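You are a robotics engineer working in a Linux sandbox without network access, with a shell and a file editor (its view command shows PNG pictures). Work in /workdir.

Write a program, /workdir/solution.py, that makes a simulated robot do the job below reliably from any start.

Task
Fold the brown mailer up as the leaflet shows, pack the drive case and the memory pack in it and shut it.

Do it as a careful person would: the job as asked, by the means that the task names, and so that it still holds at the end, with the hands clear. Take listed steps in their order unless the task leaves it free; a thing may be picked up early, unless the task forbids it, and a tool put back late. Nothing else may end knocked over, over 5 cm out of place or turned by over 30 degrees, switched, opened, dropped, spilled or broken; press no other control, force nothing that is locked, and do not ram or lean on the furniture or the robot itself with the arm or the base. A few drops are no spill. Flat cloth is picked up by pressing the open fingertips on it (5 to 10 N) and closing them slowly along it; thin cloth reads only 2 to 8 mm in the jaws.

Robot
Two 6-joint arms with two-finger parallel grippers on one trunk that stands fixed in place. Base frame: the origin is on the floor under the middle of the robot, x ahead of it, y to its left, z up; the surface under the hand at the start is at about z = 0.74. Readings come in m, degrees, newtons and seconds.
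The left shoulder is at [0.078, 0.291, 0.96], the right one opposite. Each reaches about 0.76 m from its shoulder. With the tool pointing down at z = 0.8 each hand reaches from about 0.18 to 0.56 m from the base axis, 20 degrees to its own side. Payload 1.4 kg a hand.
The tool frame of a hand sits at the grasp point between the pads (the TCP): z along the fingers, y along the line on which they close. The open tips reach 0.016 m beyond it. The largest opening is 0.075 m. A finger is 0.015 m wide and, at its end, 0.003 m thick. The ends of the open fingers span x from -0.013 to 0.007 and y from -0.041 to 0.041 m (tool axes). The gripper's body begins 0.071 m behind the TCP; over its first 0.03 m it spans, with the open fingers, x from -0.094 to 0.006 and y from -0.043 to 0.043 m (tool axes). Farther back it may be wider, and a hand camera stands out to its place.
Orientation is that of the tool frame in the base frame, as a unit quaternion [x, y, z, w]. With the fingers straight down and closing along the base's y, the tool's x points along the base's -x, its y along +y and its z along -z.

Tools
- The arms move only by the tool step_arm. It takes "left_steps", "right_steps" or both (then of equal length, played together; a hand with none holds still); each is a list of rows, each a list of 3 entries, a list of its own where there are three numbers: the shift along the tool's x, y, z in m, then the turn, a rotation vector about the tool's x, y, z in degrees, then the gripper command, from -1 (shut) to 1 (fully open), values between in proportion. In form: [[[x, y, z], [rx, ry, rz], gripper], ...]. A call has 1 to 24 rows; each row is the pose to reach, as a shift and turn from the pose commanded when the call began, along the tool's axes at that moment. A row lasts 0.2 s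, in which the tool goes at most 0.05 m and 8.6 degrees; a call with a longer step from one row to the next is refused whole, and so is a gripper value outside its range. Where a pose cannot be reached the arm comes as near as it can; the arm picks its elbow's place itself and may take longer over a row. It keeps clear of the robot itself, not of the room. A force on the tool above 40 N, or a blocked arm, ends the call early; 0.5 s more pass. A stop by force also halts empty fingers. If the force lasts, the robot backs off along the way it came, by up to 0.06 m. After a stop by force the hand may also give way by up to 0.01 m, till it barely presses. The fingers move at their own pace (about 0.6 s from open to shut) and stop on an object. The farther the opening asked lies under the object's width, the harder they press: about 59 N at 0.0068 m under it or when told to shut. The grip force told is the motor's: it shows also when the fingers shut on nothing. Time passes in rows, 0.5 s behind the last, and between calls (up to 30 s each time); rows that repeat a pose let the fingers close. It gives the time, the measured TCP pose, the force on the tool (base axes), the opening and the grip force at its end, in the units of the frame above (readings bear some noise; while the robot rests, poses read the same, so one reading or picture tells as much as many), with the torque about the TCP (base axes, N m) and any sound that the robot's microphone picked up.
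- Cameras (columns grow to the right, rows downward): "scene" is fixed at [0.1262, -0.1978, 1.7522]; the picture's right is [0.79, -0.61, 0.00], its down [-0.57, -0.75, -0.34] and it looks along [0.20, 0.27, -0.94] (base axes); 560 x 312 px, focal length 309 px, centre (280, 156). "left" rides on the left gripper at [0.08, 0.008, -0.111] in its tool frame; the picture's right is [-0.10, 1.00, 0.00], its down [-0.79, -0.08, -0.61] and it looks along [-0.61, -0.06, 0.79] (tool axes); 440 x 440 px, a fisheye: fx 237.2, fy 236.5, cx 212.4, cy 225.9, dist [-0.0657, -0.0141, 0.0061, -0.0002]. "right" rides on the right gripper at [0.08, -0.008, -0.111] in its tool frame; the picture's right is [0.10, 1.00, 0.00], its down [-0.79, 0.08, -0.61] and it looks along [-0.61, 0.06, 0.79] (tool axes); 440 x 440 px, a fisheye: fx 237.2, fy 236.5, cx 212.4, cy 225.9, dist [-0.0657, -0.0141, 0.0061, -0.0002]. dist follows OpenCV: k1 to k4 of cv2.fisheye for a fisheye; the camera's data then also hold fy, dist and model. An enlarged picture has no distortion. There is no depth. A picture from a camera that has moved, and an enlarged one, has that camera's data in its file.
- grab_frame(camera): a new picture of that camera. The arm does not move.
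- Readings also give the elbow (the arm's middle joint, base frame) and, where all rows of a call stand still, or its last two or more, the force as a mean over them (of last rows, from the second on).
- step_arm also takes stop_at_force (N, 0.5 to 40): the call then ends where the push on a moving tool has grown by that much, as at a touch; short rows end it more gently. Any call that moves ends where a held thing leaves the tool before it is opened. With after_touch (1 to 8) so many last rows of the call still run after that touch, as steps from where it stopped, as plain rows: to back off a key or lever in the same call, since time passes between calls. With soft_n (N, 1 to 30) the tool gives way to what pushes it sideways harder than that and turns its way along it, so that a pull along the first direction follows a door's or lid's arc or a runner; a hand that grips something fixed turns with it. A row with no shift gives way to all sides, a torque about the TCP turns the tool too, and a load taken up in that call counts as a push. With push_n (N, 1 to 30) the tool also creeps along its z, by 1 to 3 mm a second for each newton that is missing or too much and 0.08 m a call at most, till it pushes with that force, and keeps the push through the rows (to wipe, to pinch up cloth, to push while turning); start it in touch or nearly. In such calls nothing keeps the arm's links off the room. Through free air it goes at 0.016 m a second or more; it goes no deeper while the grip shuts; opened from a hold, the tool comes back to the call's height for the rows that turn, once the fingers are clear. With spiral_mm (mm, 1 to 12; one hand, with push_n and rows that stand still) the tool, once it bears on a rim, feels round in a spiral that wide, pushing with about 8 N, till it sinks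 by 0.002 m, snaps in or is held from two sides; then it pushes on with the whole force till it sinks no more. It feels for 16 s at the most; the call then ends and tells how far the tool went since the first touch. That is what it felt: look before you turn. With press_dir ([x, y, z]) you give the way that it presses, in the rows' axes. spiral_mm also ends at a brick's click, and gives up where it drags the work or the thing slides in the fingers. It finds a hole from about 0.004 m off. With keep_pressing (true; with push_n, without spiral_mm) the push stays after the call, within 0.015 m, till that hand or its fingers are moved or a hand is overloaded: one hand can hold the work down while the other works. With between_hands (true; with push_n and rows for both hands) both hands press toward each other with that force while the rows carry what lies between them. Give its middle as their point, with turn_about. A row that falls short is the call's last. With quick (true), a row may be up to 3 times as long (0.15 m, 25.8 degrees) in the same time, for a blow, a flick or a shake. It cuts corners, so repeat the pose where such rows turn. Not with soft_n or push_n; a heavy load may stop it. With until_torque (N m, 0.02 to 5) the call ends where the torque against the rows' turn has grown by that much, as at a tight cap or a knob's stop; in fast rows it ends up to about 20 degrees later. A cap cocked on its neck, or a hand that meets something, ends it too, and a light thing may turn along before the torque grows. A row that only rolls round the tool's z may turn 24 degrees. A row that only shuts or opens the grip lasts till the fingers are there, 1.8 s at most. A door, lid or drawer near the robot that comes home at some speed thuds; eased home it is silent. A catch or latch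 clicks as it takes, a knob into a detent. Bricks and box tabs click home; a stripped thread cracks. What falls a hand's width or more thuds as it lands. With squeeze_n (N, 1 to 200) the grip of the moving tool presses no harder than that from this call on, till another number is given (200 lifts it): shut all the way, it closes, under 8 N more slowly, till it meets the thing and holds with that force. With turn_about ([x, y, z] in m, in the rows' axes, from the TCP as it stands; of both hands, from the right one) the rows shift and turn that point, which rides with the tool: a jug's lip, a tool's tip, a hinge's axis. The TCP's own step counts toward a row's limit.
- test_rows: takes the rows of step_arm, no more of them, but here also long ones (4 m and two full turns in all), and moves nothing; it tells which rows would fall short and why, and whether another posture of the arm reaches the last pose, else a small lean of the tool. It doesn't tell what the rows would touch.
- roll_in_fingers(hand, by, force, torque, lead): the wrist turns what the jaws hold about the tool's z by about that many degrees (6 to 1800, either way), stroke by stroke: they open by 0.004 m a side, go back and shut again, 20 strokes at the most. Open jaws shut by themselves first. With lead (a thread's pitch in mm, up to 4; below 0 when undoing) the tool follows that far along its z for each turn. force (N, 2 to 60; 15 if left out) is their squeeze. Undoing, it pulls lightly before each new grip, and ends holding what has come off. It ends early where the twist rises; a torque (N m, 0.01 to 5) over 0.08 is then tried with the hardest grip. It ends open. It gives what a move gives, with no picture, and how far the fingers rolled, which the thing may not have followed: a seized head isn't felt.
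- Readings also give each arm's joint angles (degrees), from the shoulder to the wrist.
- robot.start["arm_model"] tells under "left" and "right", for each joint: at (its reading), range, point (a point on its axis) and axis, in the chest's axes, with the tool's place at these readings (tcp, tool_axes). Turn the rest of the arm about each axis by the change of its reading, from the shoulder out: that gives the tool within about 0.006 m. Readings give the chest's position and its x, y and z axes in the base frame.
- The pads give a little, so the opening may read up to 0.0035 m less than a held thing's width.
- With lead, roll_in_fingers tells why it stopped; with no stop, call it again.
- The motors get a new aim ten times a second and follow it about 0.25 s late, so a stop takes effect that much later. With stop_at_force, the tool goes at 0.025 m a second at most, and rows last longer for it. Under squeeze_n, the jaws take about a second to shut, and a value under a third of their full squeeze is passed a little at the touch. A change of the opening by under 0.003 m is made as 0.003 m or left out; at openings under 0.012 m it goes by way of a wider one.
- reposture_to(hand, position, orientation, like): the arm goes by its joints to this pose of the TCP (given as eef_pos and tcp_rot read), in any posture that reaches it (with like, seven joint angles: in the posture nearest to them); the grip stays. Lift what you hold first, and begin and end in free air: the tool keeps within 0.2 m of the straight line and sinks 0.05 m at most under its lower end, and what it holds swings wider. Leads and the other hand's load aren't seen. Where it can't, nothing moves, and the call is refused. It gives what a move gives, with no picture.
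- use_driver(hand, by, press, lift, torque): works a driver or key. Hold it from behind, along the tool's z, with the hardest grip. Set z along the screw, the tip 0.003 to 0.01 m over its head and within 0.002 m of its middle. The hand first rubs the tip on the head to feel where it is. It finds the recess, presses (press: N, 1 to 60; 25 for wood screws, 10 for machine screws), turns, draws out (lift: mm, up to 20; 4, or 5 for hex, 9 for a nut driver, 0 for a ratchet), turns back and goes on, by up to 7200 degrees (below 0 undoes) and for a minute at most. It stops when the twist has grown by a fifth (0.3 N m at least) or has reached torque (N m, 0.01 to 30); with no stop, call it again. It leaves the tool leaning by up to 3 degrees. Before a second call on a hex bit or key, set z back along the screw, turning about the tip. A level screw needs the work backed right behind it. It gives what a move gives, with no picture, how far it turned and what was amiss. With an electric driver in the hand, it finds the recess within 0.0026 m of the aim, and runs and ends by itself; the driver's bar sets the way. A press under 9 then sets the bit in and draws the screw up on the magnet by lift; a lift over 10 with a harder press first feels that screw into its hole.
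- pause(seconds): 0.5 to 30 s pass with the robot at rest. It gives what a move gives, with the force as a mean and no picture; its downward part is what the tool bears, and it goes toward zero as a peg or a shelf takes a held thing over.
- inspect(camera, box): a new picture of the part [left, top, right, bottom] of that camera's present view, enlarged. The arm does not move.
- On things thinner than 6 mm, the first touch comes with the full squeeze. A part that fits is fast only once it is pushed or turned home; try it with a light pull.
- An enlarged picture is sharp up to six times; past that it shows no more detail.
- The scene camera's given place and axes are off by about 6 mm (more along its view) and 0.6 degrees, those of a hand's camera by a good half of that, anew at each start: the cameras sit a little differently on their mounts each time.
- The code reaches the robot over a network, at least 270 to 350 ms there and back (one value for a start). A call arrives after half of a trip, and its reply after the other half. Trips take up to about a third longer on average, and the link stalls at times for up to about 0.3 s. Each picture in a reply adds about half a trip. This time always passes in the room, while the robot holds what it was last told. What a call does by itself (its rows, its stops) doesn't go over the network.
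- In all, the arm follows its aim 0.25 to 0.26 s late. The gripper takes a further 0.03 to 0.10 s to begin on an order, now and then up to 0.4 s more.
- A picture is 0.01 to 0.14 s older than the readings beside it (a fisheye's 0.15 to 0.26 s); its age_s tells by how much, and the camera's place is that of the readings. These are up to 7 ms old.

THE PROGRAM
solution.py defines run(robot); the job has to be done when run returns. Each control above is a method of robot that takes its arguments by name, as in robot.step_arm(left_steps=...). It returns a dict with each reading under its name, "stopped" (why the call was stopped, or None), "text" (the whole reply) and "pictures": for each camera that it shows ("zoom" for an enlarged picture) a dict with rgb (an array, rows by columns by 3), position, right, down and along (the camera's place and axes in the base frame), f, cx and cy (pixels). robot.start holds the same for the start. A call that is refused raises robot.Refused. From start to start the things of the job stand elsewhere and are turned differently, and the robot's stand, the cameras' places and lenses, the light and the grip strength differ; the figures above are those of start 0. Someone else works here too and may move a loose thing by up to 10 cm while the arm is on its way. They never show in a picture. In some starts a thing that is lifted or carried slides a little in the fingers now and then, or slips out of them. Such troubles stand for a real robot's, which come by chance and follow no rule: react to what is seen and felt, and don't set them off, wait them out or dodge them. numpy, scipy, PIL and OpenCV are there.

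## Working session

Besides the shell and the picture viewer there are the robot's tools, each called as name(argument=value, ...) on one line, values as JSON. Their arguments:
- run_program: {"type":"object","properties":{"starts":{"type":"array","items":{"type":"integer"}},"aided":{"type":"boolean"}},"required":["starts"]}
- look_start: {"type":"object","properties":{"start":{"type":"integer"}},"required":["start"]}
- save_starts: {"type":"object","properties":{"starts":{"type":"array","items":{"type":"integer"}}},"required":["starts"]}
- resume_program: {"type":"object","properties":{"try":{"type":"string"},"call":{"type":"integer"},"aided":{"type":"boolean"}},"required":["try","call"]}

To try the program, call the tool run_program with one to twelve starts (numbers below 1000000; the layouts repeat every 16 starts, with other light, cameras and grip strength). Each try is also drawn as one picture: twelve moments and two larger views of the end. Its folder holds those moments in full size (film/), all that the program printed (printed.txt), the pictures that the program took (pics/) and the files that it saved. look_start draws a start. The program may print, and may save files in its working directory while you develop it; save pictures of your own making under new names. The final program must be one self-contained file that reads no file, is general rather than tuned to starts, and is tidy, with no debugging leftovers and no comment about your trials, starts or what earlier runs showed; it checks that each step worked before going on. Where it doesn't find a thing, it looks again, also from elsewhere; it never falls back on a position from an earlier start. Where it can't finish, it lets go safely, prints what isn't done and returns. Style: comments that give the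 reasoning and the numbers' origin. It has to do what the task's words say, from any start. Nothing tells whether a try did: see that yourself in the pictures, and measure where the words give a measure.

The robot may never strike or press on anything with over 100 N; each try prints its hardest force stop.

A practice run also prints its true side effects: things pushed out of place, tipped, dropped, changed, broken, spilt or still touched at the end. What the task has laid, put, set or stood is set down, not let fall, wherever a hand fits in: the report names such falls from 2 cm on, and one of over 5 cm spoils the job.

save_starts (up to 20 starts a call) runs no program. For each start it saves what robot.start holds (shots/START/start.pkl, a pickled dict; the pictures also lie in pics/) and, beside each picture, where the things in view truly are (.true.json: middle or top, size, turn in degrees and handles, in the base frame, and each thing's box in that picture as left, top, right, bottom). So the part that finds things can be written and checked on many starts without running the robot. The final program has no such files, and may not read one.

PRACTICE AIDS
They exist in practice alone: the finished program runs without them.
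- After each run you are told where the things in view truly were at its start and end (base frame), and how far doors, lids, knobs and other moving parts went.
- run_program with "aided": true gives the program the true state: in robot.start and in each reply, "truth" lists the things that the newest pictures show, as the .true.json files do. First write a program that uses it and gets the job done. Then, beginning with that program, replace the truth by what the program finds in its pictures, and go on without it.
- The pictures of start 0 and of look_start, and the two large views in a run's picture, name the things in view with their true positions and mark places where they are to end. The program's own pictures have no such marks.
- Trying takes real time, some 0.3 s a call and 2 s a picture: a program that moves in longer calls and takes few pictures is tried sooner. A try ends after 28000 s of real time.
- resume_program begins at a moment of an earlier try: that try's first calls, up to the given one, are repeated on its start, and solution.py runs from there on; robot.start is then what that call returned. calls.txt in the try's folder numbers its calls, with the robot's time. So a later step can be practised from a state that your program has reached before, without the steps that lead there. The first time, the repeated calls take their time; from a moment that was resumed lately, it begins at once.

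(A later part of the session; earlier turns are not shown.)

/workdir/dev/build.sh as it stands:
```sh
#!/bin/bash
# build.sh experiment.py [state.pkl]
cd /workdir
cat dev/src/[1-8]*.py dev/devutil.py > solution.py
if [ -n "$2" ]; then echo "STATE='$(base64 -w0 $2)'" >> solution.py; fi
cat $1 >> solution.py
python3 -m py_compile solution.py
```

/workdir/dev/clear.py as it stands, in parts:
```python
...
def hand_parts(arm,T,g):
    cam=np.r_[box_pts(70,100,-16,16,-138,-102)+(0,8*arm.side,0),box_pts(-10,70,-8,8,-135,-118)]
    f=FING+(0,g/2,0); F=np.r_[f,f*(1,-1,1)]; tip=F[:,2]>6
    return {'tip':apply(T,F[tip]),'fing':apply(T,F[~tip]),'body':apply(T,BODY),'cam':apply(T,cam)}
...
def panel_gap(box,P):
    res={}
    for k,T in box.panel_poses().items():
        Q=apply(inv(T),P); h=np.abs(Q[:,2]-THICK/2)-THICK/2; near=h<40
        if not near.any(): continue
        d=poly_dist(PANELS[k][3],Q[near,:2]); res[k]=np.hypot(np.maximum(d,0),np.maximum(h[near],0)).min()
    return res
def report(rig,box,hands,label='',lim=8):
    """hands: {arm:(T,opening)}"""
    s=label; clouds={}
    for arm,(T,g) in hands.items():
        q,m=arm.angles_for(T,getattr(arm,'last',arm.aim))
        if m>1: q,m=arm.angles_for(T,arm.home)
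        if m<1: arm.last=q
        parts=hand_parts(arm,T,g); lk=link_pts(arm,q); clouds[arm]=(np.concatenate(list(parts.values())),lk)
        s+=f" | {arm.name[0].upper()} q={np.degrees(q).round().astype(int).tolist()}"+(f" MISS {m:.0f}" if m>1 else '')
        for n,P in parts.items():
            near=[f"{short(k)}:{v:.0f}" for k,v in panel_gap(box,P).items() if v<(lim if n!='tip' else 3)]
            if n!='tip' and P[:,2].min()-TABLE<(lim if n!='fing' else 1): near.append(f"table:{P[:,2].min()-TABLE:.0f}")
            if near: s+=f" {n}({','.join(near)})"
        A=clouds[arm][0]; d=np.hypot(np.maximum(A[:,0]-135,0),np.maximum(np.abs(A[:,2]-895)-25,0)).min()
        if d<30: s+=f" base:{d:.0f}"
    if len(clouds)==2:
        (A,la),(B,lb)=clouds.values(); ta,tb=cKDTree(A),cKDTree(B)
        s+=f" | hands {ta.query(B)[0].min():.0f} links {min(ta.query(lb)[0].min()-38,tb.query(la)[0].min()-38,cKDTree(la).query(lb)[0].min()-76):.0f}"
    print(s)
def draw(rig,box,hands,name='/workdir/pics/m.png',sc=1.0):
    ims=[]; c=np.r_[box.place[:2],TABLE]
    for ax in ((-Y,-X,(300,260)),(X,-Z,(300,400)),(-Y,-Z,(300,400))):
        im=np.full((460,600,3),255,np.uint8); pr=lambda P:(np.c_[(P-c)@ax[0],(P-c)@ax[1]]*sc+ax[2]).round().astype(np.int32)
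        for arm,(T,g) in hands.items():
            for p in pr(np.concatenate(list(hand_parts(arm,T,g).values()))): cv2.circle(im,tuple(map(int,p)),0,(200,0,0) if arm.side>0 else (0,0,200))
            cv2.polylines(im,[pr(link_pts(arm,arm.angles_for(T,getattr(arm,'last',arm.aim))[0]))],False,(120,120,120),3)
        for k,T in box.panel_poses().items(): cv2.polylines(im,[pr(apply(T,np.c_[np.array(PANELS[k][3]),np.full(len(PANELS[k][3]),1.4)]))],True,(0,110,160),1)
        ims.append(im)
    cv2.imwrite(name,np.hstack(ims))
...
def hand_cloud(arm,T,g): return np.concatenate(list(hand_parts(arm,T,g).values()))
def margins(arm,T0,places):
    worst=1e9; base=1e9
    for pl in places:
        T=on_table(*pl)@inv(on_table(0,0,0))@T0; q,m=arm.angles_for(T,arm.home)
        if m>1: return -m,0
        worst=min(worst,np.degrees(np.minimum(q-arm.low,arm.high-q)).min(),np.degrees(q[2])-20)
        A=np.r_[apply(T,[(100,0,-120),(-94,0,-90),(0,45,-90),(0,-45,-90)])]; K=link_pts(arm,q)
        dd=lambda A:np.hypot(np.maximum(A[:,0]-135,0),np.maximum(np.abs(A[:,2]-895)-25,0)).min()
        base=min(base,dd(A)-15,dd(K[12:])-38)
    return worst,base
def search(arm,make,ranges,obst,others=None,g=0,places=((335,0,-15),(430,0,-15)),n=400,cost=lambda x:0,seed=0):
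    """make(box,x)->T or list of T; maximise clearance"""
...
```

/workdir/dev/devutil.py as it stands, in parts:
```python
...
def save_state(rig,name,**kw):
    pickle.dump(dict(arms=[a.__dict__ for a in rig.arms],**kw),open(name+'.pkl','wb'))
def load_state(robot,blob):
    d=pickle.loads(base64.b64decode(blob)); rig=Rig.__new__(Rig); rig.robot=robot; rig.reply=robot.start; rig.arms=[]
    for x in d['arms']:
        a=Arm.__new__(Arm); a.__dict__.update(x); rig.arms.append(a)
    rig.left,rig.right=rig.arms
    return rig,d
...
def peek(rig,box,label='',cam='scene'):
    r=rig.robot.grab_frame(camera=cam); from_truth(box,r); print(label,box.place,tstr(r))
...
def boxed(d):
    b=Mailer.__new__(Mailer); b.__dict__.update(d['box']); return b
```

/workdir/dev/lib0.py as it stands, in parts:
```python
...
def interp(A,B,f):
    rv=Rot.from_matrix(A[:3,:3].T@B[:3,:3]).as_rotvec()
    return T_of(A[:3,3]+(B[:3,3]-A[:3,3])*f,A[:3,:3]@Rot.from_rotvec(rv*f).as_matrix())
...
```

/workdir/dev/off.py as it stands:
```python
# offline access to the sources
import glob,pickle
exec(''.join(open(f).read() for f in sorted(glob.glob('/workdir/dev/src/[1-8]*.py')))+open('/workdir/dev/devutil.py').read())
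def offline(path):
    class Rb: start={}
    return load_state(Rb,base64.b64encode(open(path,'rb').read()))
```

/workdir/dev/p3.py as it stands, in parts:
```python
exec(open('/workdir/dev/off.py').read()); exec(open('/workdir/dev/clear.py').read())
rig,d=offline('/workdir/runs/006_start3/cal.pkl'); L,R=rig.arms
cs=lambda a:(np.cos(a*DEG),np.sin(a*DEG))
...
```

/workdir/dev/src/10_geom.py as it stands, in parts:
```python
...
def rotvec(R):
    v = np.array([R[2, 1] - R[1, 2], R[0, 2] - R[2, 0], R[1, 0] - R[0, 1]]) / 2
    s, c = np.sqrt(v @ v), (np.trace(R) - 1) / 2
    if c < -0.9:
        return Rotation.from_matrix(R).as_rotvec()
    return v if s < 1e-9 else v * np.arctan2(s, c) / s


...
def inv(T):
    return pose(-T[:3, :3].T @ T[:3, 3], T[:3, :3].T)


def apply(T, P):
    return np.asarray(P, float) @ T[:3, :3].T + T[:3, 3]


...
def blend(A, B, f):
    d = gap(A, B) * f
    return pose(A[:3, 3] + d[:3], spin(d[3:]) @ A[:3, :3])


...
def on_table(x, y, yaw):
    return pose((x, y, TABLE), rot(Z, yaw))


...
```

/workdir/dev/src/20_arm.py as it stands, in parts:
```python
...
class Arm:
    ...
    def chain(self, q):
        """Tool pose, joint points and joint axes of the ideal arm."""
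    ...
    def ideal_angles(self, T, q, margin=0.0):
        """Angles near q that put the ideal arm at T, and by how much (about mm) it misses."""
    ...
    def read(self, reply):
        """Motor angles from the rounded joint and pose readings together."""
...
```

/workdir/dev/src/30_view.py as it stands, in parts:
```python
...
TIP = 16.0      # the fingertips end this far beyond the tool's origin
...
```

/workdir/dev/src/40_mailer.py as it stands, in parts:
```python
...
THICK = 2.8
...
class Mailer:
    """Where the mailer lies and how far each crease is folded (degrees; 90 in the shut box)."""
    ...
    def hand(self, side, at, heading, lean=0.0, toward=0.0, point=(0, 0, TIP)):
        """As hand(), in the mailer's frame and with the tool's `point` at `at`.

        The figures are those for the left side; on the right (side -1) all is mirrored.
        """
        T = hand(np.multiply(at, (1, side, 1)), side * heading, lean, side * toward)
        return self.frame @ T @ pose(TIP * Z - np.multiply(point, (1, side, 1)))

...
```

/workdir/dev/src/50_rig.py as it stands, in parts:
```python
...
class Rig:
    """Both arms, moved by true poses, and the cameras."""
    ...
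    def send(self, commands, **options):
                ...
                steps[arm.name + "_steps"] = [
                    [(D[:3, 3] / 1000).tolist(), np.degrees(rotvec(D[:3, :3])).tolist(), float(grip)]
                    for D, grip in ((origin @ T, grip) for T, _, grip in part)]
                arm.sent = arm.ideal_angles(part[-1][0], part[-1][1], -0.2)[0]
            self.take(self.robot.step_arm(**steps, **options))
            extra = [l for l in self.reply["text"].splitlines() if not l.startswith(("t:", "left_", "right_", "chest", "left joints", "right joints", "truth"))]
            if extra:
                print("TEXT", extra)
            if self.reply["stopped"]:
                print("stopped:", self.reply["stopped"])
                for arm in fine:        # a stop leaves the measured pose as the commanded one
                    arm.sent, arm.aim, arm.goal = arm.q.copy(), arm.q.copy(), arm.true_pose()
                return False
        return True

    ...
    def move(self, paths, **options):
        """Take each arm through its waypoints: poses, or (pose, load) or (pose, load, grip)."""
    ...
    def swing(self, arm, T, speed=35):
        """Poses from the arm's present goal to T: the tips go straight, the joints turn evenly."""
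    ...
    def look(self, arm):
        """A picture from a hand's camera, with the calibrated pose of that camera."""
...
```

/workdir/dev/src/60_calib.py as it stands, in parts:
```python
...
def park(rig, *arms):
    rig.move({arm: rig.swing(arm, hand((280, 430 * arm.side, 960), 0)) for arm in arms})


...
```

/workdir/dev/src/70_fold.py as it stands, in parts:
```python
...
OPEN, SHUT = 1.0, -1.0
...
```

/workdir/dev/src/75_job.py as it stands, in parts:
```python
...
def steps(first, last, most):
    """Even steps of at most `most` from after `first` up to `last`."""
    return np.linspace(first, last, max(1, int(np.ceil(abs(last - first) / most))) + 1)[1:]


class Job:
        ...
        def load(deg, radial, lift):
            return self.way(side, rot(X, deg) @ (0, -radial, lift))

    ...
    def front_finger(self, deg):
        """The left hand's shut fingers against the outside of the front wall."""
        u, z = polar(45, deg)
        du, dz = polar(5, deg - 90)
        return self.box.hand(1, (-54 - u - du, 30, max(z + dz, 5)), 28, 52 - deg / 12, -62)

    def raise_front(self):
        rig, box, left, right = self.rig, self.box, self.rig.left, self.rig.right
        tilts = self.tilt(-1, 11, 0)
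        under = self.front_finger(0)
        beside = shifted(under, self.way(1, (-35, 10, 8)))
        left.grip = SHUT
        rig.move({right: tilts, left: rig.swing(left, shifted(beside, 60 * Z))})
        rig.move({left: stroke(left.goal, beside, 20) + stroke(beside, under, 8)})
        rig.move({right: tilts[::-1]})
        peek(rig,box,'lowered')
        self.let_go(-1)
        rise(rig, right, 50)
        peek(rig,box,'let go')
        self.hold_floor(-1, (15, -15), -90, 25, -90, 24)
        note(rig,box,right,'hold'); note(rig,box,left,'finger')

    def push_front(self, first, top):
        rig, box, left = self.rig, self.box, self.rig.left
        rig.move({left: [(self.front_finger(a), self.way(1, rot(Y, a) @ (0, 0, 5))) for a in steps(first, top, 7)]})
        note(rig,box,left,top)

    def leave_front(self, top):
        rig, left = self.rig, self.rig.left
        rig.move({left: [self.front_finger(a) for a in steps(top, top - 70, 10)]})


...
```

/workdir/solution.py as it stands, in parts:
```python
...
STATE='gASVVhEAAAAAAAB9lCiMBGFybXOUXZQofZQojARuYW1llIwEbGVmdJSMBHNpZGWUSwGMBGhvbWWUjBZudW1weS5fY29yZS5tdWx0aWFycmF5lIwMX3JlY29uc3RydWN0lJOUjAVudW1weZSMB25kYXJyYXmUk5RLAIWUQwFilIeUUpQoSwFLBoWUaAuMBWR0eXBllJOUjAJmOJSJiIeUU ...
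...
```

resume_program(try="026_start3", call=63, aided=true)

```text
start 3: the program ran to its end; ended at 178 s after 17 calls; force stops 0; side effects: mailer is still touched; picture: runs/027_start3/film.png
truly, at the start (base frame, m): brown mailer middle [0.383, -0.011, 0.741], turned -83.0 degrees; drive case middle [0.408, 0.301, 0.748], turned -161.0 degrees; brown mailer inside top [0.387, -0.011, 0.743], turned -83.0 degrees; memory pack middle [0.384, -0.375, 0.748], turned -52.0 degrees; brown mailer right inner wall middle [0.408, -0.201, 0.741], turned to 0.0 degrees (shut 90.0, open 0.0); brown mailer right wall top middle [0.404, -0.168, 0.741], turned to 0.0 degrees (shut 90.0, open 0.0); brown mailer right front ear middle [0.316, -0.135, 0.741], turned to -0.0 degrees (shut 90.0, open 0.0); brown mailer right outer wall middle [0.4, -0.134, 0.741], turned to -0.0 degrees (shut 90.0, open 0.0); brown mailer left front ear middle [0.286, 0.091, 0.741], turned to -0.0 degrees (shut 90.0, open 0.0); brown mailer right back ear middle [0.481, -0.113, 0.741], turned to 0.0 degrees (shut 90.0, open 0.0); brown mailer left outer wall middle [0.367, 0.112, 0.741], turned to -0.0 degrees (shut 90.0, open 0.0); brown mailer left wall top middle [0.363, 0.145, 0.741], turned to 0.0 degrees (shut 90.0, open 0.0); brown mailer left inner wall middle [0.358, 0.178, 0.741], turned to 0.0 degrees (shut 90.0, open 0.0); brown mailer front wall middle [0.3, -0.022, 0.741], turned to 0.0 degrees (shut 90.0, open 0.0); brown mailer back wall middle [0.467, 0.0, 0.741], turned to -0.0 degrees (shut 90.0, open 0.0); brown mailer left back ear middle [0.451, 0.112, 0.741], turned to 0.0 degrees (shut 90.0, open 0.0)
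truly, at the end (base frame, m): brown mailer middle [0.408, -0.02, 0.741], turned -105.0 degrees; drive case middle [0.408, 0.301, 0.748], turned -161.0 degrees; brown mailer inside top [0.412, -0.021, 0.743], turned -105.0 degrees; memory pack middle [0.384, -0.375, 0.748], turned -52.0 degrees; brown mailer back wall middle [0.486, -0.041, 0.757], turned to 31.0 degrees (shut 90.0, open 0.0); brown mailer front wall middle [0.327, 0.003, 0.742], turned to 1.2 degrees (shut 90.0, open 0.0); brown mailer left outer wall middle [0.441, 0.1, 0.742], turned to 0.7 degrees (shut 90.0, open 0.0); brown mailer left front ear middle [0.358, 0.112, 0.743], turned to 1.2 degrees (shut 90.0, open 0.0); brown mailer left back ear middle [0.514, 0.069, 0.757], turned to 1.2 degrees (shut 90.0, open 0.0); brown mailer right outer wall middle [0.375, -0.139, 0.742], turned to 0.9 degrees (shut 90.0, open 0.0); brown mailer right back ear middle [0.454, -0.15, 0.757], turned to 0.0 degrees (shut 90.0, open 0.0); brown mailer lid middle [0.554, -0.06, 0.801], turned to 0.7 degrees (shut 90.0, open 0.0); brown mailer left wall top middle [0.45, 0.133, 0.743], turned to 5.0 degrees (shut 90.0, open 0.0); brown mailer right front ear middle [0.298, -0.107, 0.743], turned to 1.0 degrees (shut 90.0, open 0.0); brown mailer right wall top middle [0.366, -0.172, 0.743], turned to 9.7 degrees (shut 90.0, open 0.0); brown mailer left lid wing middle [0.582, 0.041, 0.801], turned to 0.0 degrees (shut 90.0, open 0.0)
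truly, parts that move: brown mailer right inner wall turns from 90 (shut) to 0 (open) degrees: 0 at the start, 0 to 55.1 on the way, 26.2 at the end; brown mailer right wall top turns from 90 (shut) to 0 (open) degrees: 0 at the start, 0 to 24.5 on the way, 9.7 at the end; brown mailer right front ear turns from 90 (shut) to 0 (open) degrees: -0 at the start, -0 to 1.1 on the way, 1 at the end; brown mailer right outer wall turns from 90 (shut) to 0 (open) degrees: -0 at the start, -0 to 6.4 on the way, 0.9 at the end; brown mailer left front ear turns from 90 (shut) to 0 (open) degrees: -0 at the start, -0 to 1.3 on the way, 1.2 at the end; brown mailer right back ear turns from 90 (shut) to 0 (open) degrees: 0 at the start, 0 to 0 on the way, 0 at the end; brown mailer left outer wall turns from 90 (shut) to 0 (open) degrees: -0 at the start, -0 to 1.3 on the way, 0.7 at the end; brown mailer left wall top turns from 90 (shut) to 0 (open) degrees: 0 at the start, 0 to 5.1 on the way, 5 at the end
TEXT ["left hand out of reach, approached as far as the arm can: row 2 (row 2: the arm would meet the robot's body; short by 0.022 m and 0.0 degrees)"]
lowered [398.  -18.2 -15.2] [408 -20 742 y-15 t0] front=1 back=31 feL=1 topL=5 innerL=28 feR=1 topR=12 innerR=35
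let go [398.  -18.2 -15.2] [408 -20 741 y-15 t0] front=1 back=31 feL=1 topL=5 innerL=28 feR=1 topR=10 innerR=26
   hold [ 8.9  7.1 -2.3] [-0.3 -0.2 23.7] [408 -20 741 y-15 t0] front=1 back=31 feL=1 beL=1 topL=5 feR=1 topR=10
   finger [-138.4   42.6   51.9] [0.4 0.4 1.8] [408 -20 741 y-15 t0] front=1 back=31 feL=1 beL=1 topL=5 feR=1 topR=10
   20 [-115.3   36.1   82.4] [ 0.4 -1.8 -2.2] [408 -20 741 y-15 t0] front=1 back=31 feL=1 beL=1 topL=5 feR=1 topR=10
   40 [-98.4  37.7 100.1] [-0.  -0.3 -0.8] [408 -20 741 y-15 t0] front=1 back=31 feL=1 beL=1 topL=5 feR=1 topR=10
   70 [-76.   44.5 109.5] [-0.2  0.4 -0.7] [408 -20 741 y-15 t0] front=1 back=31 feL=1 beL=1 topL=5 feR=1 topR=10
   100 [-58.6  49.6 102.4] [-1.2  0.4  0.5] [408 -20 741 y-15 t0] front=1 back=31 feL=1 beL=1 topL=5 innerL=28 feR=1 topR=10
   120 [-51.6  51.4  89.9] [-1.6 -0.5  0.7] [408 -20 741 y-15 t0] front=1 back=31 feL=1 beL=1 topL=5 innerL=28 feR=1 topR=10
   138 [-50.4  54.   73.8] [-2.5 -1.3  1. ] [408 -20 741 y-15 t0] front=1 back=31 feL=1 beL=1 topL=5 innerL=28 feR=1 topR=10
front [398.  -18.2 -15.2] [408 -20 741 y-15 t0] front=1 back=31 feL=1 beL=1 topL=5 feR=1 topR=10
```

```bash
cd /workdir; cat > dev/e16.py <<'EOF'
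import re
def rows_to(arm,Ts):
    o=inv(arm.chain(arm.sent)[0]); q=arm.aim; out=[]
    for T in Ts:
        D=o@T
        out.append([(D[:3,3]/1000).tolist(),np.degrees(rotvec(D[:3,:3])).tolist(),-1.0])
    return out
def run(robot):
    rig=Rig(robot); L,R=rig.arms
    park(rig,L,R)
    rig.move({L:rig.swing(L,hand((380,150,900),0))})
    rng=np.random.default_rng(0); data=[]
    while len(data)<300:
        lean=rng.uniform(0,60); tw=rng.uniform(-150,30); head=rng.uniform(-120,90); y=rng.uniform(-100,260); z=rng.uniform(745,880)
        xs=np.linspace(370,150,23)
        Ts=[hand((x,y,z),head,lean,tw) for x in xs]
        if L.ideal_angles(Ts[0],L.home)[1]>1 or L.ideal_angles(Ts[12],L.home)[1]>1: continue
        try: t=robot.test_rows(left_steps=rows_to(L,[hand((370,y,900),head,lean,tw)]+Ts))['text']
        except robot.Refused as e: t='refused '+str(e)
        data.append((Ts,t))
    pickle.dump(data,open('body.pkl','wb'))
    print(len(data))
EOF
dev/build.sh dev/e16.py
```

```text
(no output)
```

run_program(starts=[3], aided=true)

```text
start 3: the program ran to its end; ended at 127 s after 302 calls; force stops 0; side effects: none; picture: runs/028_start3/film.png
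truly, at the start (base frame, m): brown mailer middle [0.383, -0.011, 0.741], turned -83.0 degrees; drive case middle [0.408, 0.301, 0.748], turned -161.0 degrees; brown mailer inside top [0.387, -0.011, 0.743], turned -83.0 degrees; memory pack middle [0.384, -0.375, 0.748], turned -52.0 degrees; brown mailer right inner wall middle [0.408, -0.201, 0.741], turned to 0.0 degrees (shut 90.0, open 0.0); brown mailer right wall top middle [0.404, -0.168, 0.741], turned to 0.0 degrees (shut 90.0, open 0.0); brown mailer right front ear middle [0.316, -0.135, 0.741], turned to -0.0 degrees (shut 90.0, open 0.0); brown mailer right outer wall middle [0.4, -0.134, 0.741], turned to -0.0 degrees (shut 90.0, open 0.0); brown mailer left front ear middle [0.286, 0.091, 0.741], turned to -0.0 degrees (shut 90.0, open 0.0); brown mailer right back ear middle [0.481, -0.113, 0.741], turned to 0.0 degrees (shut 90.0, open 0.0); brown mailer left outer wall middle [0.367, 0.112, 0.741], turned to -0.0 degrees (shut 90.0, open 0.0); brown mailer left wall top middle [0.363, 0.145, 0.741], turned to 0.0 degrees (shut 90.0, open 0.0); brown mailer left inner wall middle [0.358, 0.178, 0.741], turned to 0.0 degrees (shut 90.0, open 0.0); brown mailer front wall middle [0.3, -0.022, 0.741], turned to 0.0 degrees (shut 90.0, open 0.0); brown mailer back wall middle [0.467, 0.0, 0.741], turned to -0.0 degrees (shut 90.0, open 0.0); brown mailer left back ear middle [0.451, 0.112, 0.741], turned to 0.0 degrees (shut 90.0, open 0.0)
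truly, at the end (base frame, m): brown mailer middle [0.383, -0.011, 0.741], turned -83.0 degrees; drive case middle [0.408, 0.301, 0.748], turned -161.0 degrees; brown mailer inside top [0.387, -0.011, 0.743], turned -83.0 degrees; memory pack middle [0.384, -0.375, 0.748], turned -52.0 degrees; brown mailer left wall top middle [0.363, 0.145, 0.741], turned to 0.0 degrees (shut 90.0, open 0.0); brown mailer left inner wall middle [0.358, 0.178, 0.741], turned to 0.0 degrees (shut 90.0, open 0.0); brown mailer left outer wall middle [0.367, 0.112, 0.741], turned to -0.0 degrees (shut 90.0, open 0.0); brown mailer left back ear middle [0.451, 0.112, 0.741], turned to 0.0 degrees (shut 90.0, open 0.0); brown mailer left front ear middle [0.286, 0.091, 0.741], turned to -0.0 degrees (shut 90.0, open 0.0); brown mailer left lid wing middle [0.536, 0.114, 0.741], turned to 0.0 degrees (shut 90.0, open 0.0); brown mailer back wall middle [0.467, 0.0, 0.741], turned to -0.0 degrees (shut 90.0, open 0.0); brown mailer front wall middle [0.3, -0.022, 0.741], turned to 0.0 degrees (shut 90.0, open 0.0); brown mailer lid middle [0.549, 0.011, 0.741], turned to -0.0 degrees (shut 90.0, open 0.0); brown mailer tuck flap middle [0.628, 0.021, 0.741], turned to -0.0 degrees (shut 90.0, open 0.0); brown mailer right back ear middle [0.481, -0.113, 0.741], turned to 0.0 degrees (shut 90.0, open 0.0); brown mailer right outer wall middle [0.4, -0.134, 0.741], turned to -0.0 degrees (shut 90.0, open 0.0)
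truly, parts that move: brown mailer right inner wall turns from 90 (shut) to 0 (open) degrees: 0 at the start, 0 to 0 on the way, 0 at the end; brown mailer right wall top turns from 90 (shut) to 0 (open) degrees: 0 at the start, 0 to 0 on the way, 0 at the end; brown mailer right front ear turns from 90 (shut) to 0 (open) degrees: -0 at the start, -0 to -0 on the way, -0 at the end; brown mailer right outer wall turns from 90 (shut) to 0 (open) degrees: -0 at the start, -0 to -0 on the way, -0 at the end; brown mailer left front ear turns from 90 (shut) to 0 (open) degrees: -0 at the start, -0 to -0 on the way, -0 at the end; brown mailer right back ear turns from 90 (shut) to 0 (open) degrees: 0 at the start, 0 to 0 on the way, 0 at the end; brown mailer left outer wall turns from 90 (shut) to 0 (open) degrees: -0 at the start, -0 to -0 on the way, -0 at the end; brown mailer left wall top turns from 90 (shut) to 0 (open) degrees: 0 at the start, 0 to 0 on the way, 0 at the end
300
```

```bash
cd /workdir; cat > dev/a1.py <<'EOF'
exec(open('/workdir/dev/off.py').read()); exec(open('/workdir/dev/clear.py').read())
import re
rig,d=offline('/workdir/runs/006_start3/cal.pkl'); L,R=rig.arms
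data=pickle.load(open('/workdir/runs/028_start3/body.pkl','rb'))
from collections import Counter
C=Counter(); B=[]
for Ts,t in data:
    m=re.search(r'\(row (\d+): ([^;]*);',t)
    C[m.group(2) if m else t[:40]]+=1
    if m and 'body' in m.group(2) and int(m.group(1))>2:
        k=int(m.group(1))-2; T=blend(Ts[k-1],Ts[k],.5); q=L.ideal_angles(T,L.home)[0]; _,p,a=L.chain(q)
        B.append((T,p))
print(C,len(B)); pickle.dump(B,open('/workdir/dev/bodyB.pkl','wb'))
import matplotlib; matplotlib.use('Agg'); import matplotlib.pyplot as plt
fig,ax=plt.subplots(2,3,figsize=(16,9))
for T,p in B:
    c=apply(T,(85,8,-120)); m=apply(T,(-44,0,-100)); 
    for i,(P,n) in enumerate(((c,'cam'),(m,'motor'),(p[4],'j5'))):
        ax[0,i].plot(P[0],P[2],'.',c='b' if P[1]>130 else 'r'); ax[1,i].plot(P[0],P[1],'.',c='b' if P[2]>860 else 'r'); ax[0,i].set_title(n)
plt.tight_layout(); plt.savefig('/workdir/pics/m.png',dpi=70)
EOF
python3 dev/a1.py
```

```text
Counter({"the arm would meet the robot's body": 254, 'every row is in reach': 23, 'joint 4 at its end (1 is at the shoulder)': 15, 'joint 6 at its end (1 is at the shoulder)': 7, 'joint 3 at its end (1 is at the shoulder)': 1}) 254Traceback (most recent call last):
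  File "/workdir/dev/a1.py", line 14, in <module>
    import matplotlib; matplotlib.use('Agg'); import matplotlib.pyplot as plt
    ^^^^^^^^^^^^^^^^^
ModuleNotFoundError: No module named 'matplotlib'
```

```bash
cd /workdir; cat > dev/a2.py <<'EOF'
exec(open('/workdir/dev/off.py').read())
from scipy.optimize import least_squares
B=pickle.load(open('/workdir/dev/bodyB.pkl','rb'))
Ts=np.array([T for T,p in B]); Ps=np.array([p for T,p in B])
def dist(P,x):
    return np.hypot(np.maximum(P[:,0]-x[0],0),np.maximum(np.abs(P[:,2]-x[1])-x[2],0))
def parts(x):
    out=[]
    for c in x[3:-2].reshape(-1,4):
        out.append(dist(Ts[:,:3,:3]@c[:3]+Ts[:,:3,3],x)-c[3])
    out.append(np.min([dist(Ps[:,3]+(Ps[:,4]-Ps[:,3])*f,x) for f in (0,.5,1)],0)-x[-2])
    out.append(np.min([dist(Ps[:,2]+(Ps[:,3]-Ps[:,2])*f,x) for f in (.6,.8,1)],0)-x[-1])
    return np.array(out)
x0=np.r_[135,895,25, 85,8,-120,40, 40,0,-125,30, -44,0,-100,60, -44,0,-160,50, -10,0,-30,35, 50,50.]
r=least_squares(lambda x:np.r_[parts(x).min(0),(x-x0)*.05],x0,loss='soft_l1',f_scale=4)
print(r.x.round()); e=parts(r.x); print(np.percentile(e.min(0),[0,5,25,50,75,95,100]),np.bincount(e.argmin(0)))
im=np.full((500,1000,3),255,np.uint8)
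for T,ee,k in zip(Ts,e.min(0),e.argmin(0)):
    c=apply(T,(85,8,-120)); col=[(255,0,0),(0,160,0),(0,0,255),(0,0,0),(200,0,200),(0,200,200),(100,100,100)][k]
    cv2.circle(im,(int(c[0]*1.2),int((1100-c[2])*1.2)),3,col,-1); cv2.circle(im,(int(500+c[0]*1.2),int(380-c[1])),3,col,-1)
cv2.imwrite('/workdir/pics/m.png',im)
EOF
python3 dev/a2.py
```

```text
[ 228.  885.   70.   90.    4. -108.    0.   42.    4. -111.    0.  -55.   -8.  -88.    0.  -47.    7. -157.    0.  -14.    7.  -20.    0.    0.    0.]
[-0.  -0.  -0.  -0.  -0.  -0.   0.1] [91  5 71 21 37 19 10]
```

View /workdir/pics/m.png

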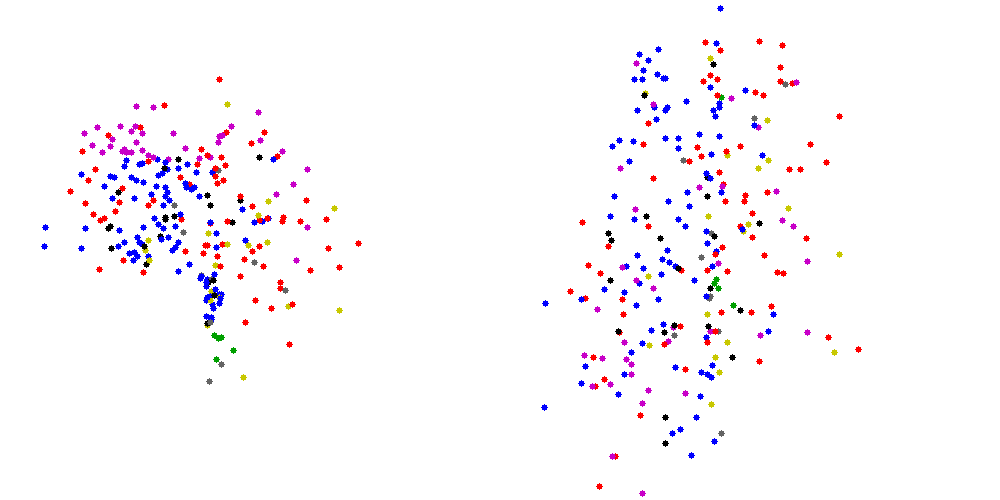

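```bash
cd /workdir; cat > dev/a2.py <<'EOF'
exec(open('/workdir/dev/off.py').read())
from scipy.optimize import least_squares
B=pickle.load(open('/workdir/dev/bodyB.pkl','rb'))
Ts=np.array([T for T,p in B]); Ps=np.array([p for T,p in B])
def dist(P,x):
    a=P[:,0]-x[0]; b=np.maximum(P[:,2]-x[1],x[2]-P[:,2])
    return np.hypot(np.maximum(a,0),np.maximum(b,0))+np.minimum(np.maximum(a,b),0)
def parts(x):
    out=[]
    for c in x[3:-2].reshape(-1,4):
        out.append(dist(Ts[:,:3,:3]@c[:3]+Ts[:,:3,3],x)-c[3])
    out.append(np.min([dist(Ps[:,3]+(Ps[:,4]-Ps[:,3])*f,x) for f in (0,.5,1)],0)-x[-2])
    out.append(np.min([dist(Ps[:,2]+(Ps[:,3]-Ps[:,2])*f,x) for f in (.6,.8,1)],0)-x[-1])
    return np.array(out)
for z1,z0 in ((880,820),(870,700),(900,860)):
  x0=np.r_[140,z1,z0, 85,8,-120,38, 30,0,-125,30, -44,0,-100,60, -44,0,-160,50, -20,0,-35,35, 0,0,5,15, 50,50.]
  r=least_squares(lambda x:np.r_[parts(x).min(0),(x-x0)*.1],x0,loss='soft_l1',f_scale=4)
  print(r.x.round(),r.cost); e=parts(r.x); print(np.percentile(e.min(0),[0,5,25,50,75,95,100]),np.bincount(e.argmin(0)))
im=np.full((500,1000,3),255,np.uint8)
for T,ee,k in zip(Ts,e.min(0),e.argmin(0)):
    col=(0,0,255) if ee>8 else (255,0,0) if ee<-8 else (0,160,0)
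    c=apply(T,(85,8,-120)) 
    cv2.circle(im,(int(c[0]*1.2),int((1100-c[2])*1.2)),3,col,-1); cv2.circle(im,(int(500+c[0]*1.2),int(380-c[1])),3,col,-1)
cv2.imwrite('/workdir/pics/m.png',im)
EOF
python3 dev/a2.py
```

```text
[ 146.  852.  804.   85.    7. -122.   31.   35.    9. -126.   35.  -33.    0.  -58.   83.  -41.    5. -167.   49.  -28.    0.  -17.   70.   -2.    4.    6.   15.   52.   50.] 3673.1681553150725
[-22.  -13.9  -4.3   0.1   4.   10.3  49. ] [ 45   2 119   4  84]
[ 148.  853.  700.   86.    7. -121.   29.   33.    9. -125.   32.  -33.    0.  -59.   81.  -42.    6. -168.   47.  -29.    0.  -18.   68.    2.    4.    4.   16.   49.   50.] 3685.851239647569
[-22.  -13.9  -4.4   0.1   4.2  10.4  48.9] [ 45   2 116   4  87]
[ 145.  849.  798.   86.    7. -121.   33.   30.    0. -128.   30.  -34.   -0.  -60.   85.  -35.    9. -155.   57.    0.  -34.    3.   30.   -8.   29.   -2.   40.   50.   50.] 3073.8505239096617
[-20.   -9.4  -3.3  -0.    3.5  10.2  51.3] [ 45   0 118   5  51  35]
```

```bash
cd /workdir; cat > dev/e16.py <<'EOF'
def rows_to(arm,Ts):
    o=inv(arm.chain(arm.sent)[0]); q=arm.aim; out=[]
    for T in Ts:
        D=o@T
        out.append([(D[:3,3]/1000).tolist(),np.degrees(rotvec(D[:3,:3])).tolist(),-1.0])
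    return out
def run(robot):
    rig=Rig(robot); L,R=rig.arms
    park(rig,L,R); L.grip=R.grip=SHUT
    rng=np.random.default_rng(0); data=[]
    for rl,rt,rh in ((0,90,0),(25,90,0),(25,90,75),(45,90,0),(25,60,-30),(20,90,-60)):
        TR=hand((390,-20,800),rh,rl,rt)
        rig.move({L:rig.swing(L,hand((380,260,900),0)),R:rig.swing(R,TR)})
        TR=R.chain(R.q)[0]; n=len(data)
        while len(data)<n+60:
            lean=rng.uniform(0,55); tw=rng.uniform(-120,-50); head=rng.uniform(-110,70); x=rng.uniform(330,450); z=rng.uniform(790,860)
            ys=np.linspace(160,-60,23)
            Ts=[hand((x,y,z),head,lean,tw) for y in ys]
            if L.ideal_angles(Ts[0],L.home)[1]>1 or L.ideal_angles(Ts[-1],L.home)[1]>1: continue
            try: t=robot.test_rows(left_steps=rows_to(L,[hand((x,260,z),head,lean,tw)]+Ts))['text']
            except robot.Refused as e: t='refused '+str(e)
            data.append((Ts,t,TR))
    pickle.dump(data,open('hands.pkl','wb'))
    print(len(data))
EOF
dev/build.sh dev/e16.py
```

```text
(no output)
```

run_program(starts=[3], aided=true)

```text
start 3: the program ran to its end; ended at 164 s after 367 calls; force stops 0; side effects: none; picture: runs/029_start3/film.png
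truly, at the start (base frame, m): brown mailer middle [0.383, -0.011, 0.741], turned -83.0 degrees; drive case middle [0.408, 0.301, 0.748], turned -161.0 degrees; brown mailer inside top [0.387, -0.011, 0.743], turned -83.0 degrees; memory pack middle [0.384, -0.375, 0.748], turned -52.0 degrees; brown mailer right inner wall middle [0.408, -0.201, 0.741], turned to 0.0 degrees (shut 90.0, open 0.0); brown mailer right wall top middle [0.404, -0.168, 0.741], turned to 0.0 degrees (shut 90.0, open 0.0); brown mailer right front ear middle [0.316, -0.135, 0.741], turned to -0.0 degrees (shut 90.0, open 0.0); brown mailer right outer wall middle [0.4, -0.134, 0.741], turned to -0.0 degrees (shut 90.0, open 0.0); brown mailer left front ear middle [0.286, 0.091, 0.741], turned to -0.0 degrees (shut 90.0, open 0.0); brown mailer right back ear middle [0.481, -0.113, 0.741], turned to 0.0 degrees (shut 90.0, open 0.0); brown mailer left outer wall middle [0.367, 0.112, 0.741], turned to -0.0 degrees (shut 90.0, open 0.0); brown mailer left wall top middle [0.363, 0.145, 0.741], turned to 0.0 degrees (shut 90.0, open 0.0); brown mailer left inner wall middle [0.358, 0.178, 0.741], turned to 0.0 degrees (shut 90.0, open 0.0); brown mailer front wall middle [0.3, -0.022, 0.741], turned to 0.0 degrees (shut 90.0, open 0.0); brown mailer back wall middle [0.467, 0.0, 0.741], turned to -0.0 degrees (shut 90.0, open 0.0); brown mailer left back ear middle [0.451, 0.112, 0.741], turned to 0.0 degrees (shut 90.0, open 0.0)
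truly, at the end (base frame, m): brown mailer middle [0.383, -0.011, 0.741], turned -83.0 degrees; drive case middle [0.408, 0.301, 0.748], turned -161.0 degrees; brown mailer inside top [0.387, -0.011, 0.743], turned -83.0 degrees; memory pack middle [0.384, -0.375, 0.748], turned -52.0 degrees; brown mailer back wall middle [0.467, 0.0, 0.741], turned to -0.0 degrees (shut 90.0, open 0.0); brown mailer front wall middle [0.3, -0.022, 0.741], turned to 0.0 degrees (shut 90.0, open 0.0); brown mailer right outer wall middle [0.4, -0.134, 0.741], turned to -0.0 degrees (shut 90.0, open 0.0); brown mailer right back ear middle [0.481, -0.113, 0.741], turned to 0.0 degrees (shut 90.0, open 0.0); brown mailer right front ear middle [0.316, -0.135, 0.741], turned to -0.0 degrees (shut 90.0, open 0.0); brown mailer left outer wall middle [0.367, 0.112, 0.741], turned to -0.0 degrees (shut 90.0, open 0.0); brown mailer right wall top middle [0.404, -0.168, 0.741], turned to 0.0 degrees (shut 90.0, open 0.0); brown mailer left back ear middle [0.451, 0.112, 0.741], turned to 0.0 degrees (shut 90.0, open 0.0); brown mailer lid middle [0.549, 0.011, 0.741], turned to -0.0 degrees (shut 90.0, open 0.0); brown mailer left front ear middle [0.286, 0.091, 0.741], turned to -0.0 degrees (shut 90.0, open 0.0); brown mailer right inner wall middle [0.408, -0.201, 0.741], turned to 0.0 degrees (shut 90.0, open 0.0); brown mailer left wall top middle [0.363, 0.145, 0.741], turned to 0.0 degrees (shut 90.0, open 0.0)
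truly, parts that move: brown mailer right inner wall turns from 90 (shut) to 0 (open) degrees: 0 at the start, 0 to 0 on the way, 0 at the end; brown mailer right wall top turns from 90 (shut) to 0 (open) degrees: 0 at the start, 0 to 0 on the way, 0 at the end; brown mailer right front ear turns from 90 (shut) to 0 (open) degrees: -0 at the start, -0 to -0 on the way, -0 at the end; brown mailer right outer wall turns from 90 (shut) to 0 (open) degrees: -0 at the start, -0 to -0 on the way, -0 at the end; brown mailer left front ear turns from 90 (shut) to 0 (open) degrees: -0 at the start, -0 to -0 on the way, -0 at the end; brown mailer right back ear turns from 90 (shut) to 0 (open) degrees: 0 at the start, 0 to 0 on the way, 0 at the end; brown mailer left outer wall turns from 90 (shut) to 0 (open) degrees: -0 at the start, -0 to -0 on the way, -0 at the end; brown mailer left wall top turns from 90 (shut) to 0 (open) degrees: 0 at the start, 0 to 0 on the way, 0 at the end
360
```

```bash
cd /workdir; cat > dev/a3.py <<'EOF'
exec(open('/workdir/dev/off.py').read()); exec(open('/workdir/dev/clear.py').read())
import re
from collections import Counter
from scipy.optimize import least_squares
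rig,d=offline('/workdir/runs/006_start3/cal.pkl'); L,R=rig.arms
data=pickle.load(open('/workdir/runs/029_start3/hands.pkl','rb'))
C=Counter(); B=[]
for Ts,t,TR in data:
    m=re.search(r'\(row (\d+): ([^;]*);',t)
    C[m.group(2) if m else t[:40]]+=1
    if m and 'meet' in m.group(2) and int(m.group(1))>2:
        k=int(m.group(1))-2; B.append((blend(Ts[k-1],Ts[k],.5),TR))
print(C,len(B))
ds=np.array([cKDTree(hand_cloud(L,T,0)).query(hand_cloud(R,TR,0))[0].min() for T,TR in B])
print(np.percentile(ds,[0,5,25,50,75,95,100]))
for i in range(0,len(B),max(1,len(B)//25)):
    T,TR=B[i]; pa=hand_parts(L,T,0); pb=hand_parts(R,TR,0)
    best=min((cKDTree(a).query(b)[0].min(),n,m) for n,a in pa.items() for m,b in pb.items())
    print(round(best[0]),best[1:],(apply(T,TIP*Z)-apply(TR,TIP*Z)).round(), round(np.degrees(np.arccos(T[:3,2]@TR[:3,2]))))
EOF
python3 dev/a3.py
```

```text
Counter({'the arm would meet the other arm': 226, 'every row is in reach': 130, 'joint 4 at its end (1 is at the shoulder)': 3, 'joint 6 at its end (1 is at the shoulder)': 1}) 226
[ 0.1  0.3  0.5  0.8  1.3  5.5 26.5]
2 ('fing', 'cam') [-61.  44.  41.] 36
2 ('body', 'body') [-35.  74. -12.] 9
4 ('body', 'body') [-61.  44.  37.] 35
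27 ('body', 'body') [54. 94. 39.] 22
13 ('body', 'body') [ 24. 144. -10.] 11
1 ('fing', 'fing') [-36. -16.  10.] 45
1 ('fing', 'fing') [ 57. -26.   9.] 46
1 ('fing', 'body') [-13.  55.  14.] 35
1 ('fing', 'fing') [ 9.  5. 29.] 44
1 ('fing', 'fing') [-22.  15.   2.] 46
1 ('fing', 'fing') [-7. 41. 48.] 32
1 ('fing', 'fing') [ 35. -39.  -5.] 62
1 ('cam', 'fing') [ 32. -39.   0.] 69
0 ('body', 'body') [-9.  1. 48.] 44
0 ('fing', 'fing') [-26.  31.  24.] 52
0 ('fing', 'fing') [-13. -39.  21.] 67
5 ('fing', 'cam') [-32. -25.  31.] 61
1 ('fing', 'body') [-17. -37.  22.] 55
1 ('fing', 'body') [-45. -17.  47.] 37
0 ('fing', 'fing') [ 42. -37.  41.] 67
2 ('body', 'cam') [-34.  83.  37.] 26
1 ('fing', 'body') [-16.  13.  25.] 37
2 ('body', 'cam') [-54. -27.  20.] 50
1 ('body', 'cam') [-64.  13.  36.] 25
0 ('fing', 'body') [54. 13. 24.] 35
1 ('fing', 'body') [34. 23. 53.] 36
```

```bash
cd /workdir
python3 - <<'EOF'
p='/workdir/dev/clear.py'; s=open(p).read()
s=s.replace('''def report(''','''SPH=np.array([(86,7,-121,33),(30,0,-128,30),(-34,0,-60,85),(-35,0,-155,57),(0,-32,0,35),(0,32,0,35)],float)
def body_gap(arm,T):
    P=apply(T,SPH[:,:3]); a=P[:,0]-146; b=np.maximum(P[:,2]-850,798-P[:,2])
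    return (np.hypot(np.maximum(a,0),np.maximum(b,0))+np.minimum(np.maximum(a,b),0)-SPH[:,3]).min()
def report(''',1)
s=s.replace('''A=clouds[arm][0]; d=np.hypot(np.maximum(A[:,0]-135,0),np.maximum(np.abs(A[:,2]-895)-25,0)).min()
''','''d=body_gap(arm,T)
''')
s=s.replace("base=min(base,dd(A)-15,dd(K[12:])-38)","base=min(base,body_gap(arm,T))")
open(p,'w').write(s)
p='/workdir/dev/src/50_rig.py'; s=open(p).read()
s=s.replace('''            if self.reply["stopped"]:
                print("stopped:", self.reply["stopped"])''','''            if self.reply["stopped"] or "out of reach" in self.reply["text"]:
                print("stopped:", self.reply["stopped"])''')
open(p,'w').write(s)
EOF
cat > dev/p4.py <<'EOF'
exec(open('/workdir/dev/off.py').read()); exec(open('/workdir/dev/clear.py').read())
rig,d=offline('/workdir/runs/006_start3/cal.pkl'); L,R=rig.arms
for x0 in (420,):
  b=Mailer((x0,-15,-15)); b.fold['back']=31;L.last=L.home;R.last=R.home
  for o in ((28,52,-62),(45,55,-45),(0,50,-60),(-20,45,-45),(-60,45,-20),(-90,45,0),(-70,50,-10),(-45,45,-45),(10,55,-70)):
    for u in (-130,-100):
        b.fold['front']=20
        report(rig,b,{L:(b.hand(1,(u,30,5),*o),0)},f'{o} {u}')
EOF
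python3 dev/p4.py
```

```text
(28, 52, -62) -130 | L q=[22, 39, 145, -43, 49, 50] fing(front:0,feL:0) base:14
(28, 52, -62) -100 | L q=[21, 40, 138, -37, 49, 49] tip(front:0) fing(front:0,feL:3) body(feL:6)
(45, 55, -45) -130 | L q=[26, 45, 157, -74, 62, 70] base:-9
(45, 55, -45) -100 | L q=[25, 44, 150, -66, 61, 69] tip(front:2) fing(front:0,feL:0) base:20
(0, 50, -60) -130 | L q=[26, 33, 146, -39, 54, 25] fing(front:3) base:19
(0, 50, -60) -100 | L q=[25, 35, 138, -34, 53, 24] tip(front:0) fing(front:0)
(-20, 45, -45) -130 | L q=[37, 25, 150, -41, 73, 10] base:22
(-20, 45, -45) -100 | L q=[35, 28, 143, -37, 72, 8] tip(front:0) fing(front:0)
(-60, 45, -20) -130 | L q=[57, 26, 151, -43, 105, -22] base:12
(-60, 45, -20) -100 | L q=[53, 28, 146, -40, 102, -25] tip(front:0) fing(front:0)
(-90, 45, 0) -130 | L q=[69, 33, 141, -28, 124, -45] base:-23
(-90, 45, 0) -100 | L q=[64, 35, 137, -29, 121, -49] fing(front:0) base:4
(-70, 50, -10) -130 | L q=[65, 32, 150, -47, 119, -30] base:-18
(-70, 50, -10) -100 | L q=[60, 34, 145, -46, 115, -34] tip(front:0) fing(front:0) base:9
(-45, 45, -45) -130 | L q=[41, 24, 151, -42, 76, -12]
(-45, 45, -45) -100 | L q=[38, 27, 145, -38, 74, -14] tip(front:0) fing(front:0)
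(10, 55, -70) -130 | L q=[21, 40, 139, -34, 42, 32] fing(front:0,feL:4) body(feL:8) base:29
(10, 55, -70) -100 | L q=[20, 42, 132, -28, 42, 31] tip(front:0) fing(front:0,feL:2) body(feL:2)
```

```bash
cd /workdir; python3 - <<'EOF'
p='/workdir/dev/src/75_job.py'; s=open(p).read()
s=s.replace('''        return self.box.hand(1, (-54 - u - du, 30, max(z + dz, 5)), 28, 52 - deg / 12, -62)''','''        heading, lean = np.interp(deg, (20, 90), (5, -45)), np.interp(deg, (20, 90), (52, 35))
        return self.box.hand(1, (-54 - u - du, 30, max(z + dz, 5)), heading, lean, -60)''')
s=s.replace("(-35, 10, 8)","(-28, 15, 8)")
open(p,'w').write(s)
EOF
cat > dev/p4.py <<'EOF'
exec(open('/workdir/dev/off.py').read()); exec(open('/workdir/dev/clear.py').read())
rig,d=offline('/workdir/runs/006_start3/cal.pkl'); L,R=rig.arms
b=Mailer((420,-15,-15)); b.fold['back']=31;L.last=L.home;R.last=R.home; J=Job(rig,b)
for a in (0,20,40,60,80,100,120,145):
    T=J.front_finger(a); P=hand_cloud(L,T,0)
    for f in np.arange(a-10,a+40):
        b.fold['front']=f
        g=panel_gap(b,P)
        if min(g.get('front',9),g.get(('front ear',1),9))>0.3 and f>=a-3: break
    report(rig,b,{L:(T,0),R:(b.hand(-1,(15,-15,THICK),-90,25,-90),0)},f'{a} wall {f}')
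EOF
python3 dev/p4.py
cat > dev/e15.py <<'EOF'
def run(robot):
    rig,d=load_state(robot,STATE); L,R=rig.arms; box=boxed(d); J=Job(rig,box)
    goal=np.array([420,-15,-15.]); A=box.frame; T0=R.goal
    rig.move({R:[on_table(*(box.place+(goal-box.place)*f))@inv(A)@T0 for f in steps(0,1,.25)]}); box.place=goal
    peek(rig,box,'shifted')
    J.raise_front()
    a=0
    for b in (20,40,70,100,120,142):
        J.push_front(a,b); a=b
    rig.look(L)
    J.leave_front(a)
    peek(rig,box,'front')
    save_state(rig,'s',box=box.__dict__)
EOF
dev/build.sh dev/e15.py runs/026_start3/s.pkl
```

```text
0 wall -3 | L q=[24, 37, 139, -37, 52, 29] tip(front:1) fing(front:6) | R q=[35, 48, 89, 22, 74, -37] tip(floor:0) fing(floor:6) | hands 23 links 84
20 wall 59 | L q=[24, 36, 139, -36, 52, 29] fing(front:0,feL:0) body(feL:6) | R q=[35, 48, 89, 22, 74, -37] tip(floor:0) fing(floor:6) | hands 24 links 83
40 wall 79 | L q=[27, 29, 135, -22, 56, 15] fing(front:1) | R q=[35, 48, 89, 22, 74, -37] tip(floor:0) fing(floor:6) | hands 7 links 58
60 wall 81 | L q=[30, 26, 129, -10, 61, 1] fing(front:1) | R q=[35, 48, 89, 22, 74, -37] tip(floor:0) fing(floor:6) | hands 2 links 36
80 wall 90 | L q=[32, 26, 121, 0, 65, -13] tip(front:2) fing(front:1) | R q=[35, 48, 89, 22, 74, -37] tip(floor:0) fing(floor:6) | hands 2 links 19
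100 wall 104 | L q=[33, 29, 116, 5, 67, -20] tip(front:1) fing(front:1) | R q=[35, 48, 89, 22, 74, -37] tip(floor:0) fing(floor:6) | hands 1 links 4
120 wall 121 | L q=[32, 32, 112, 7, 66, -21] tip(front:1) fing(front:4) | R q=[35, 48, 89, 22, 74, -37] tip(floor:0) fing(floor:6) | hands 1 links -1
145 wall 145 | L q=[32, 36, 108, 7, 66, -21] tip(front:1) | R q=[35, 48, 89, 22, 74, -37] tip(floor:0) fing(floor:6,front:6) | hands 1 links -6
```

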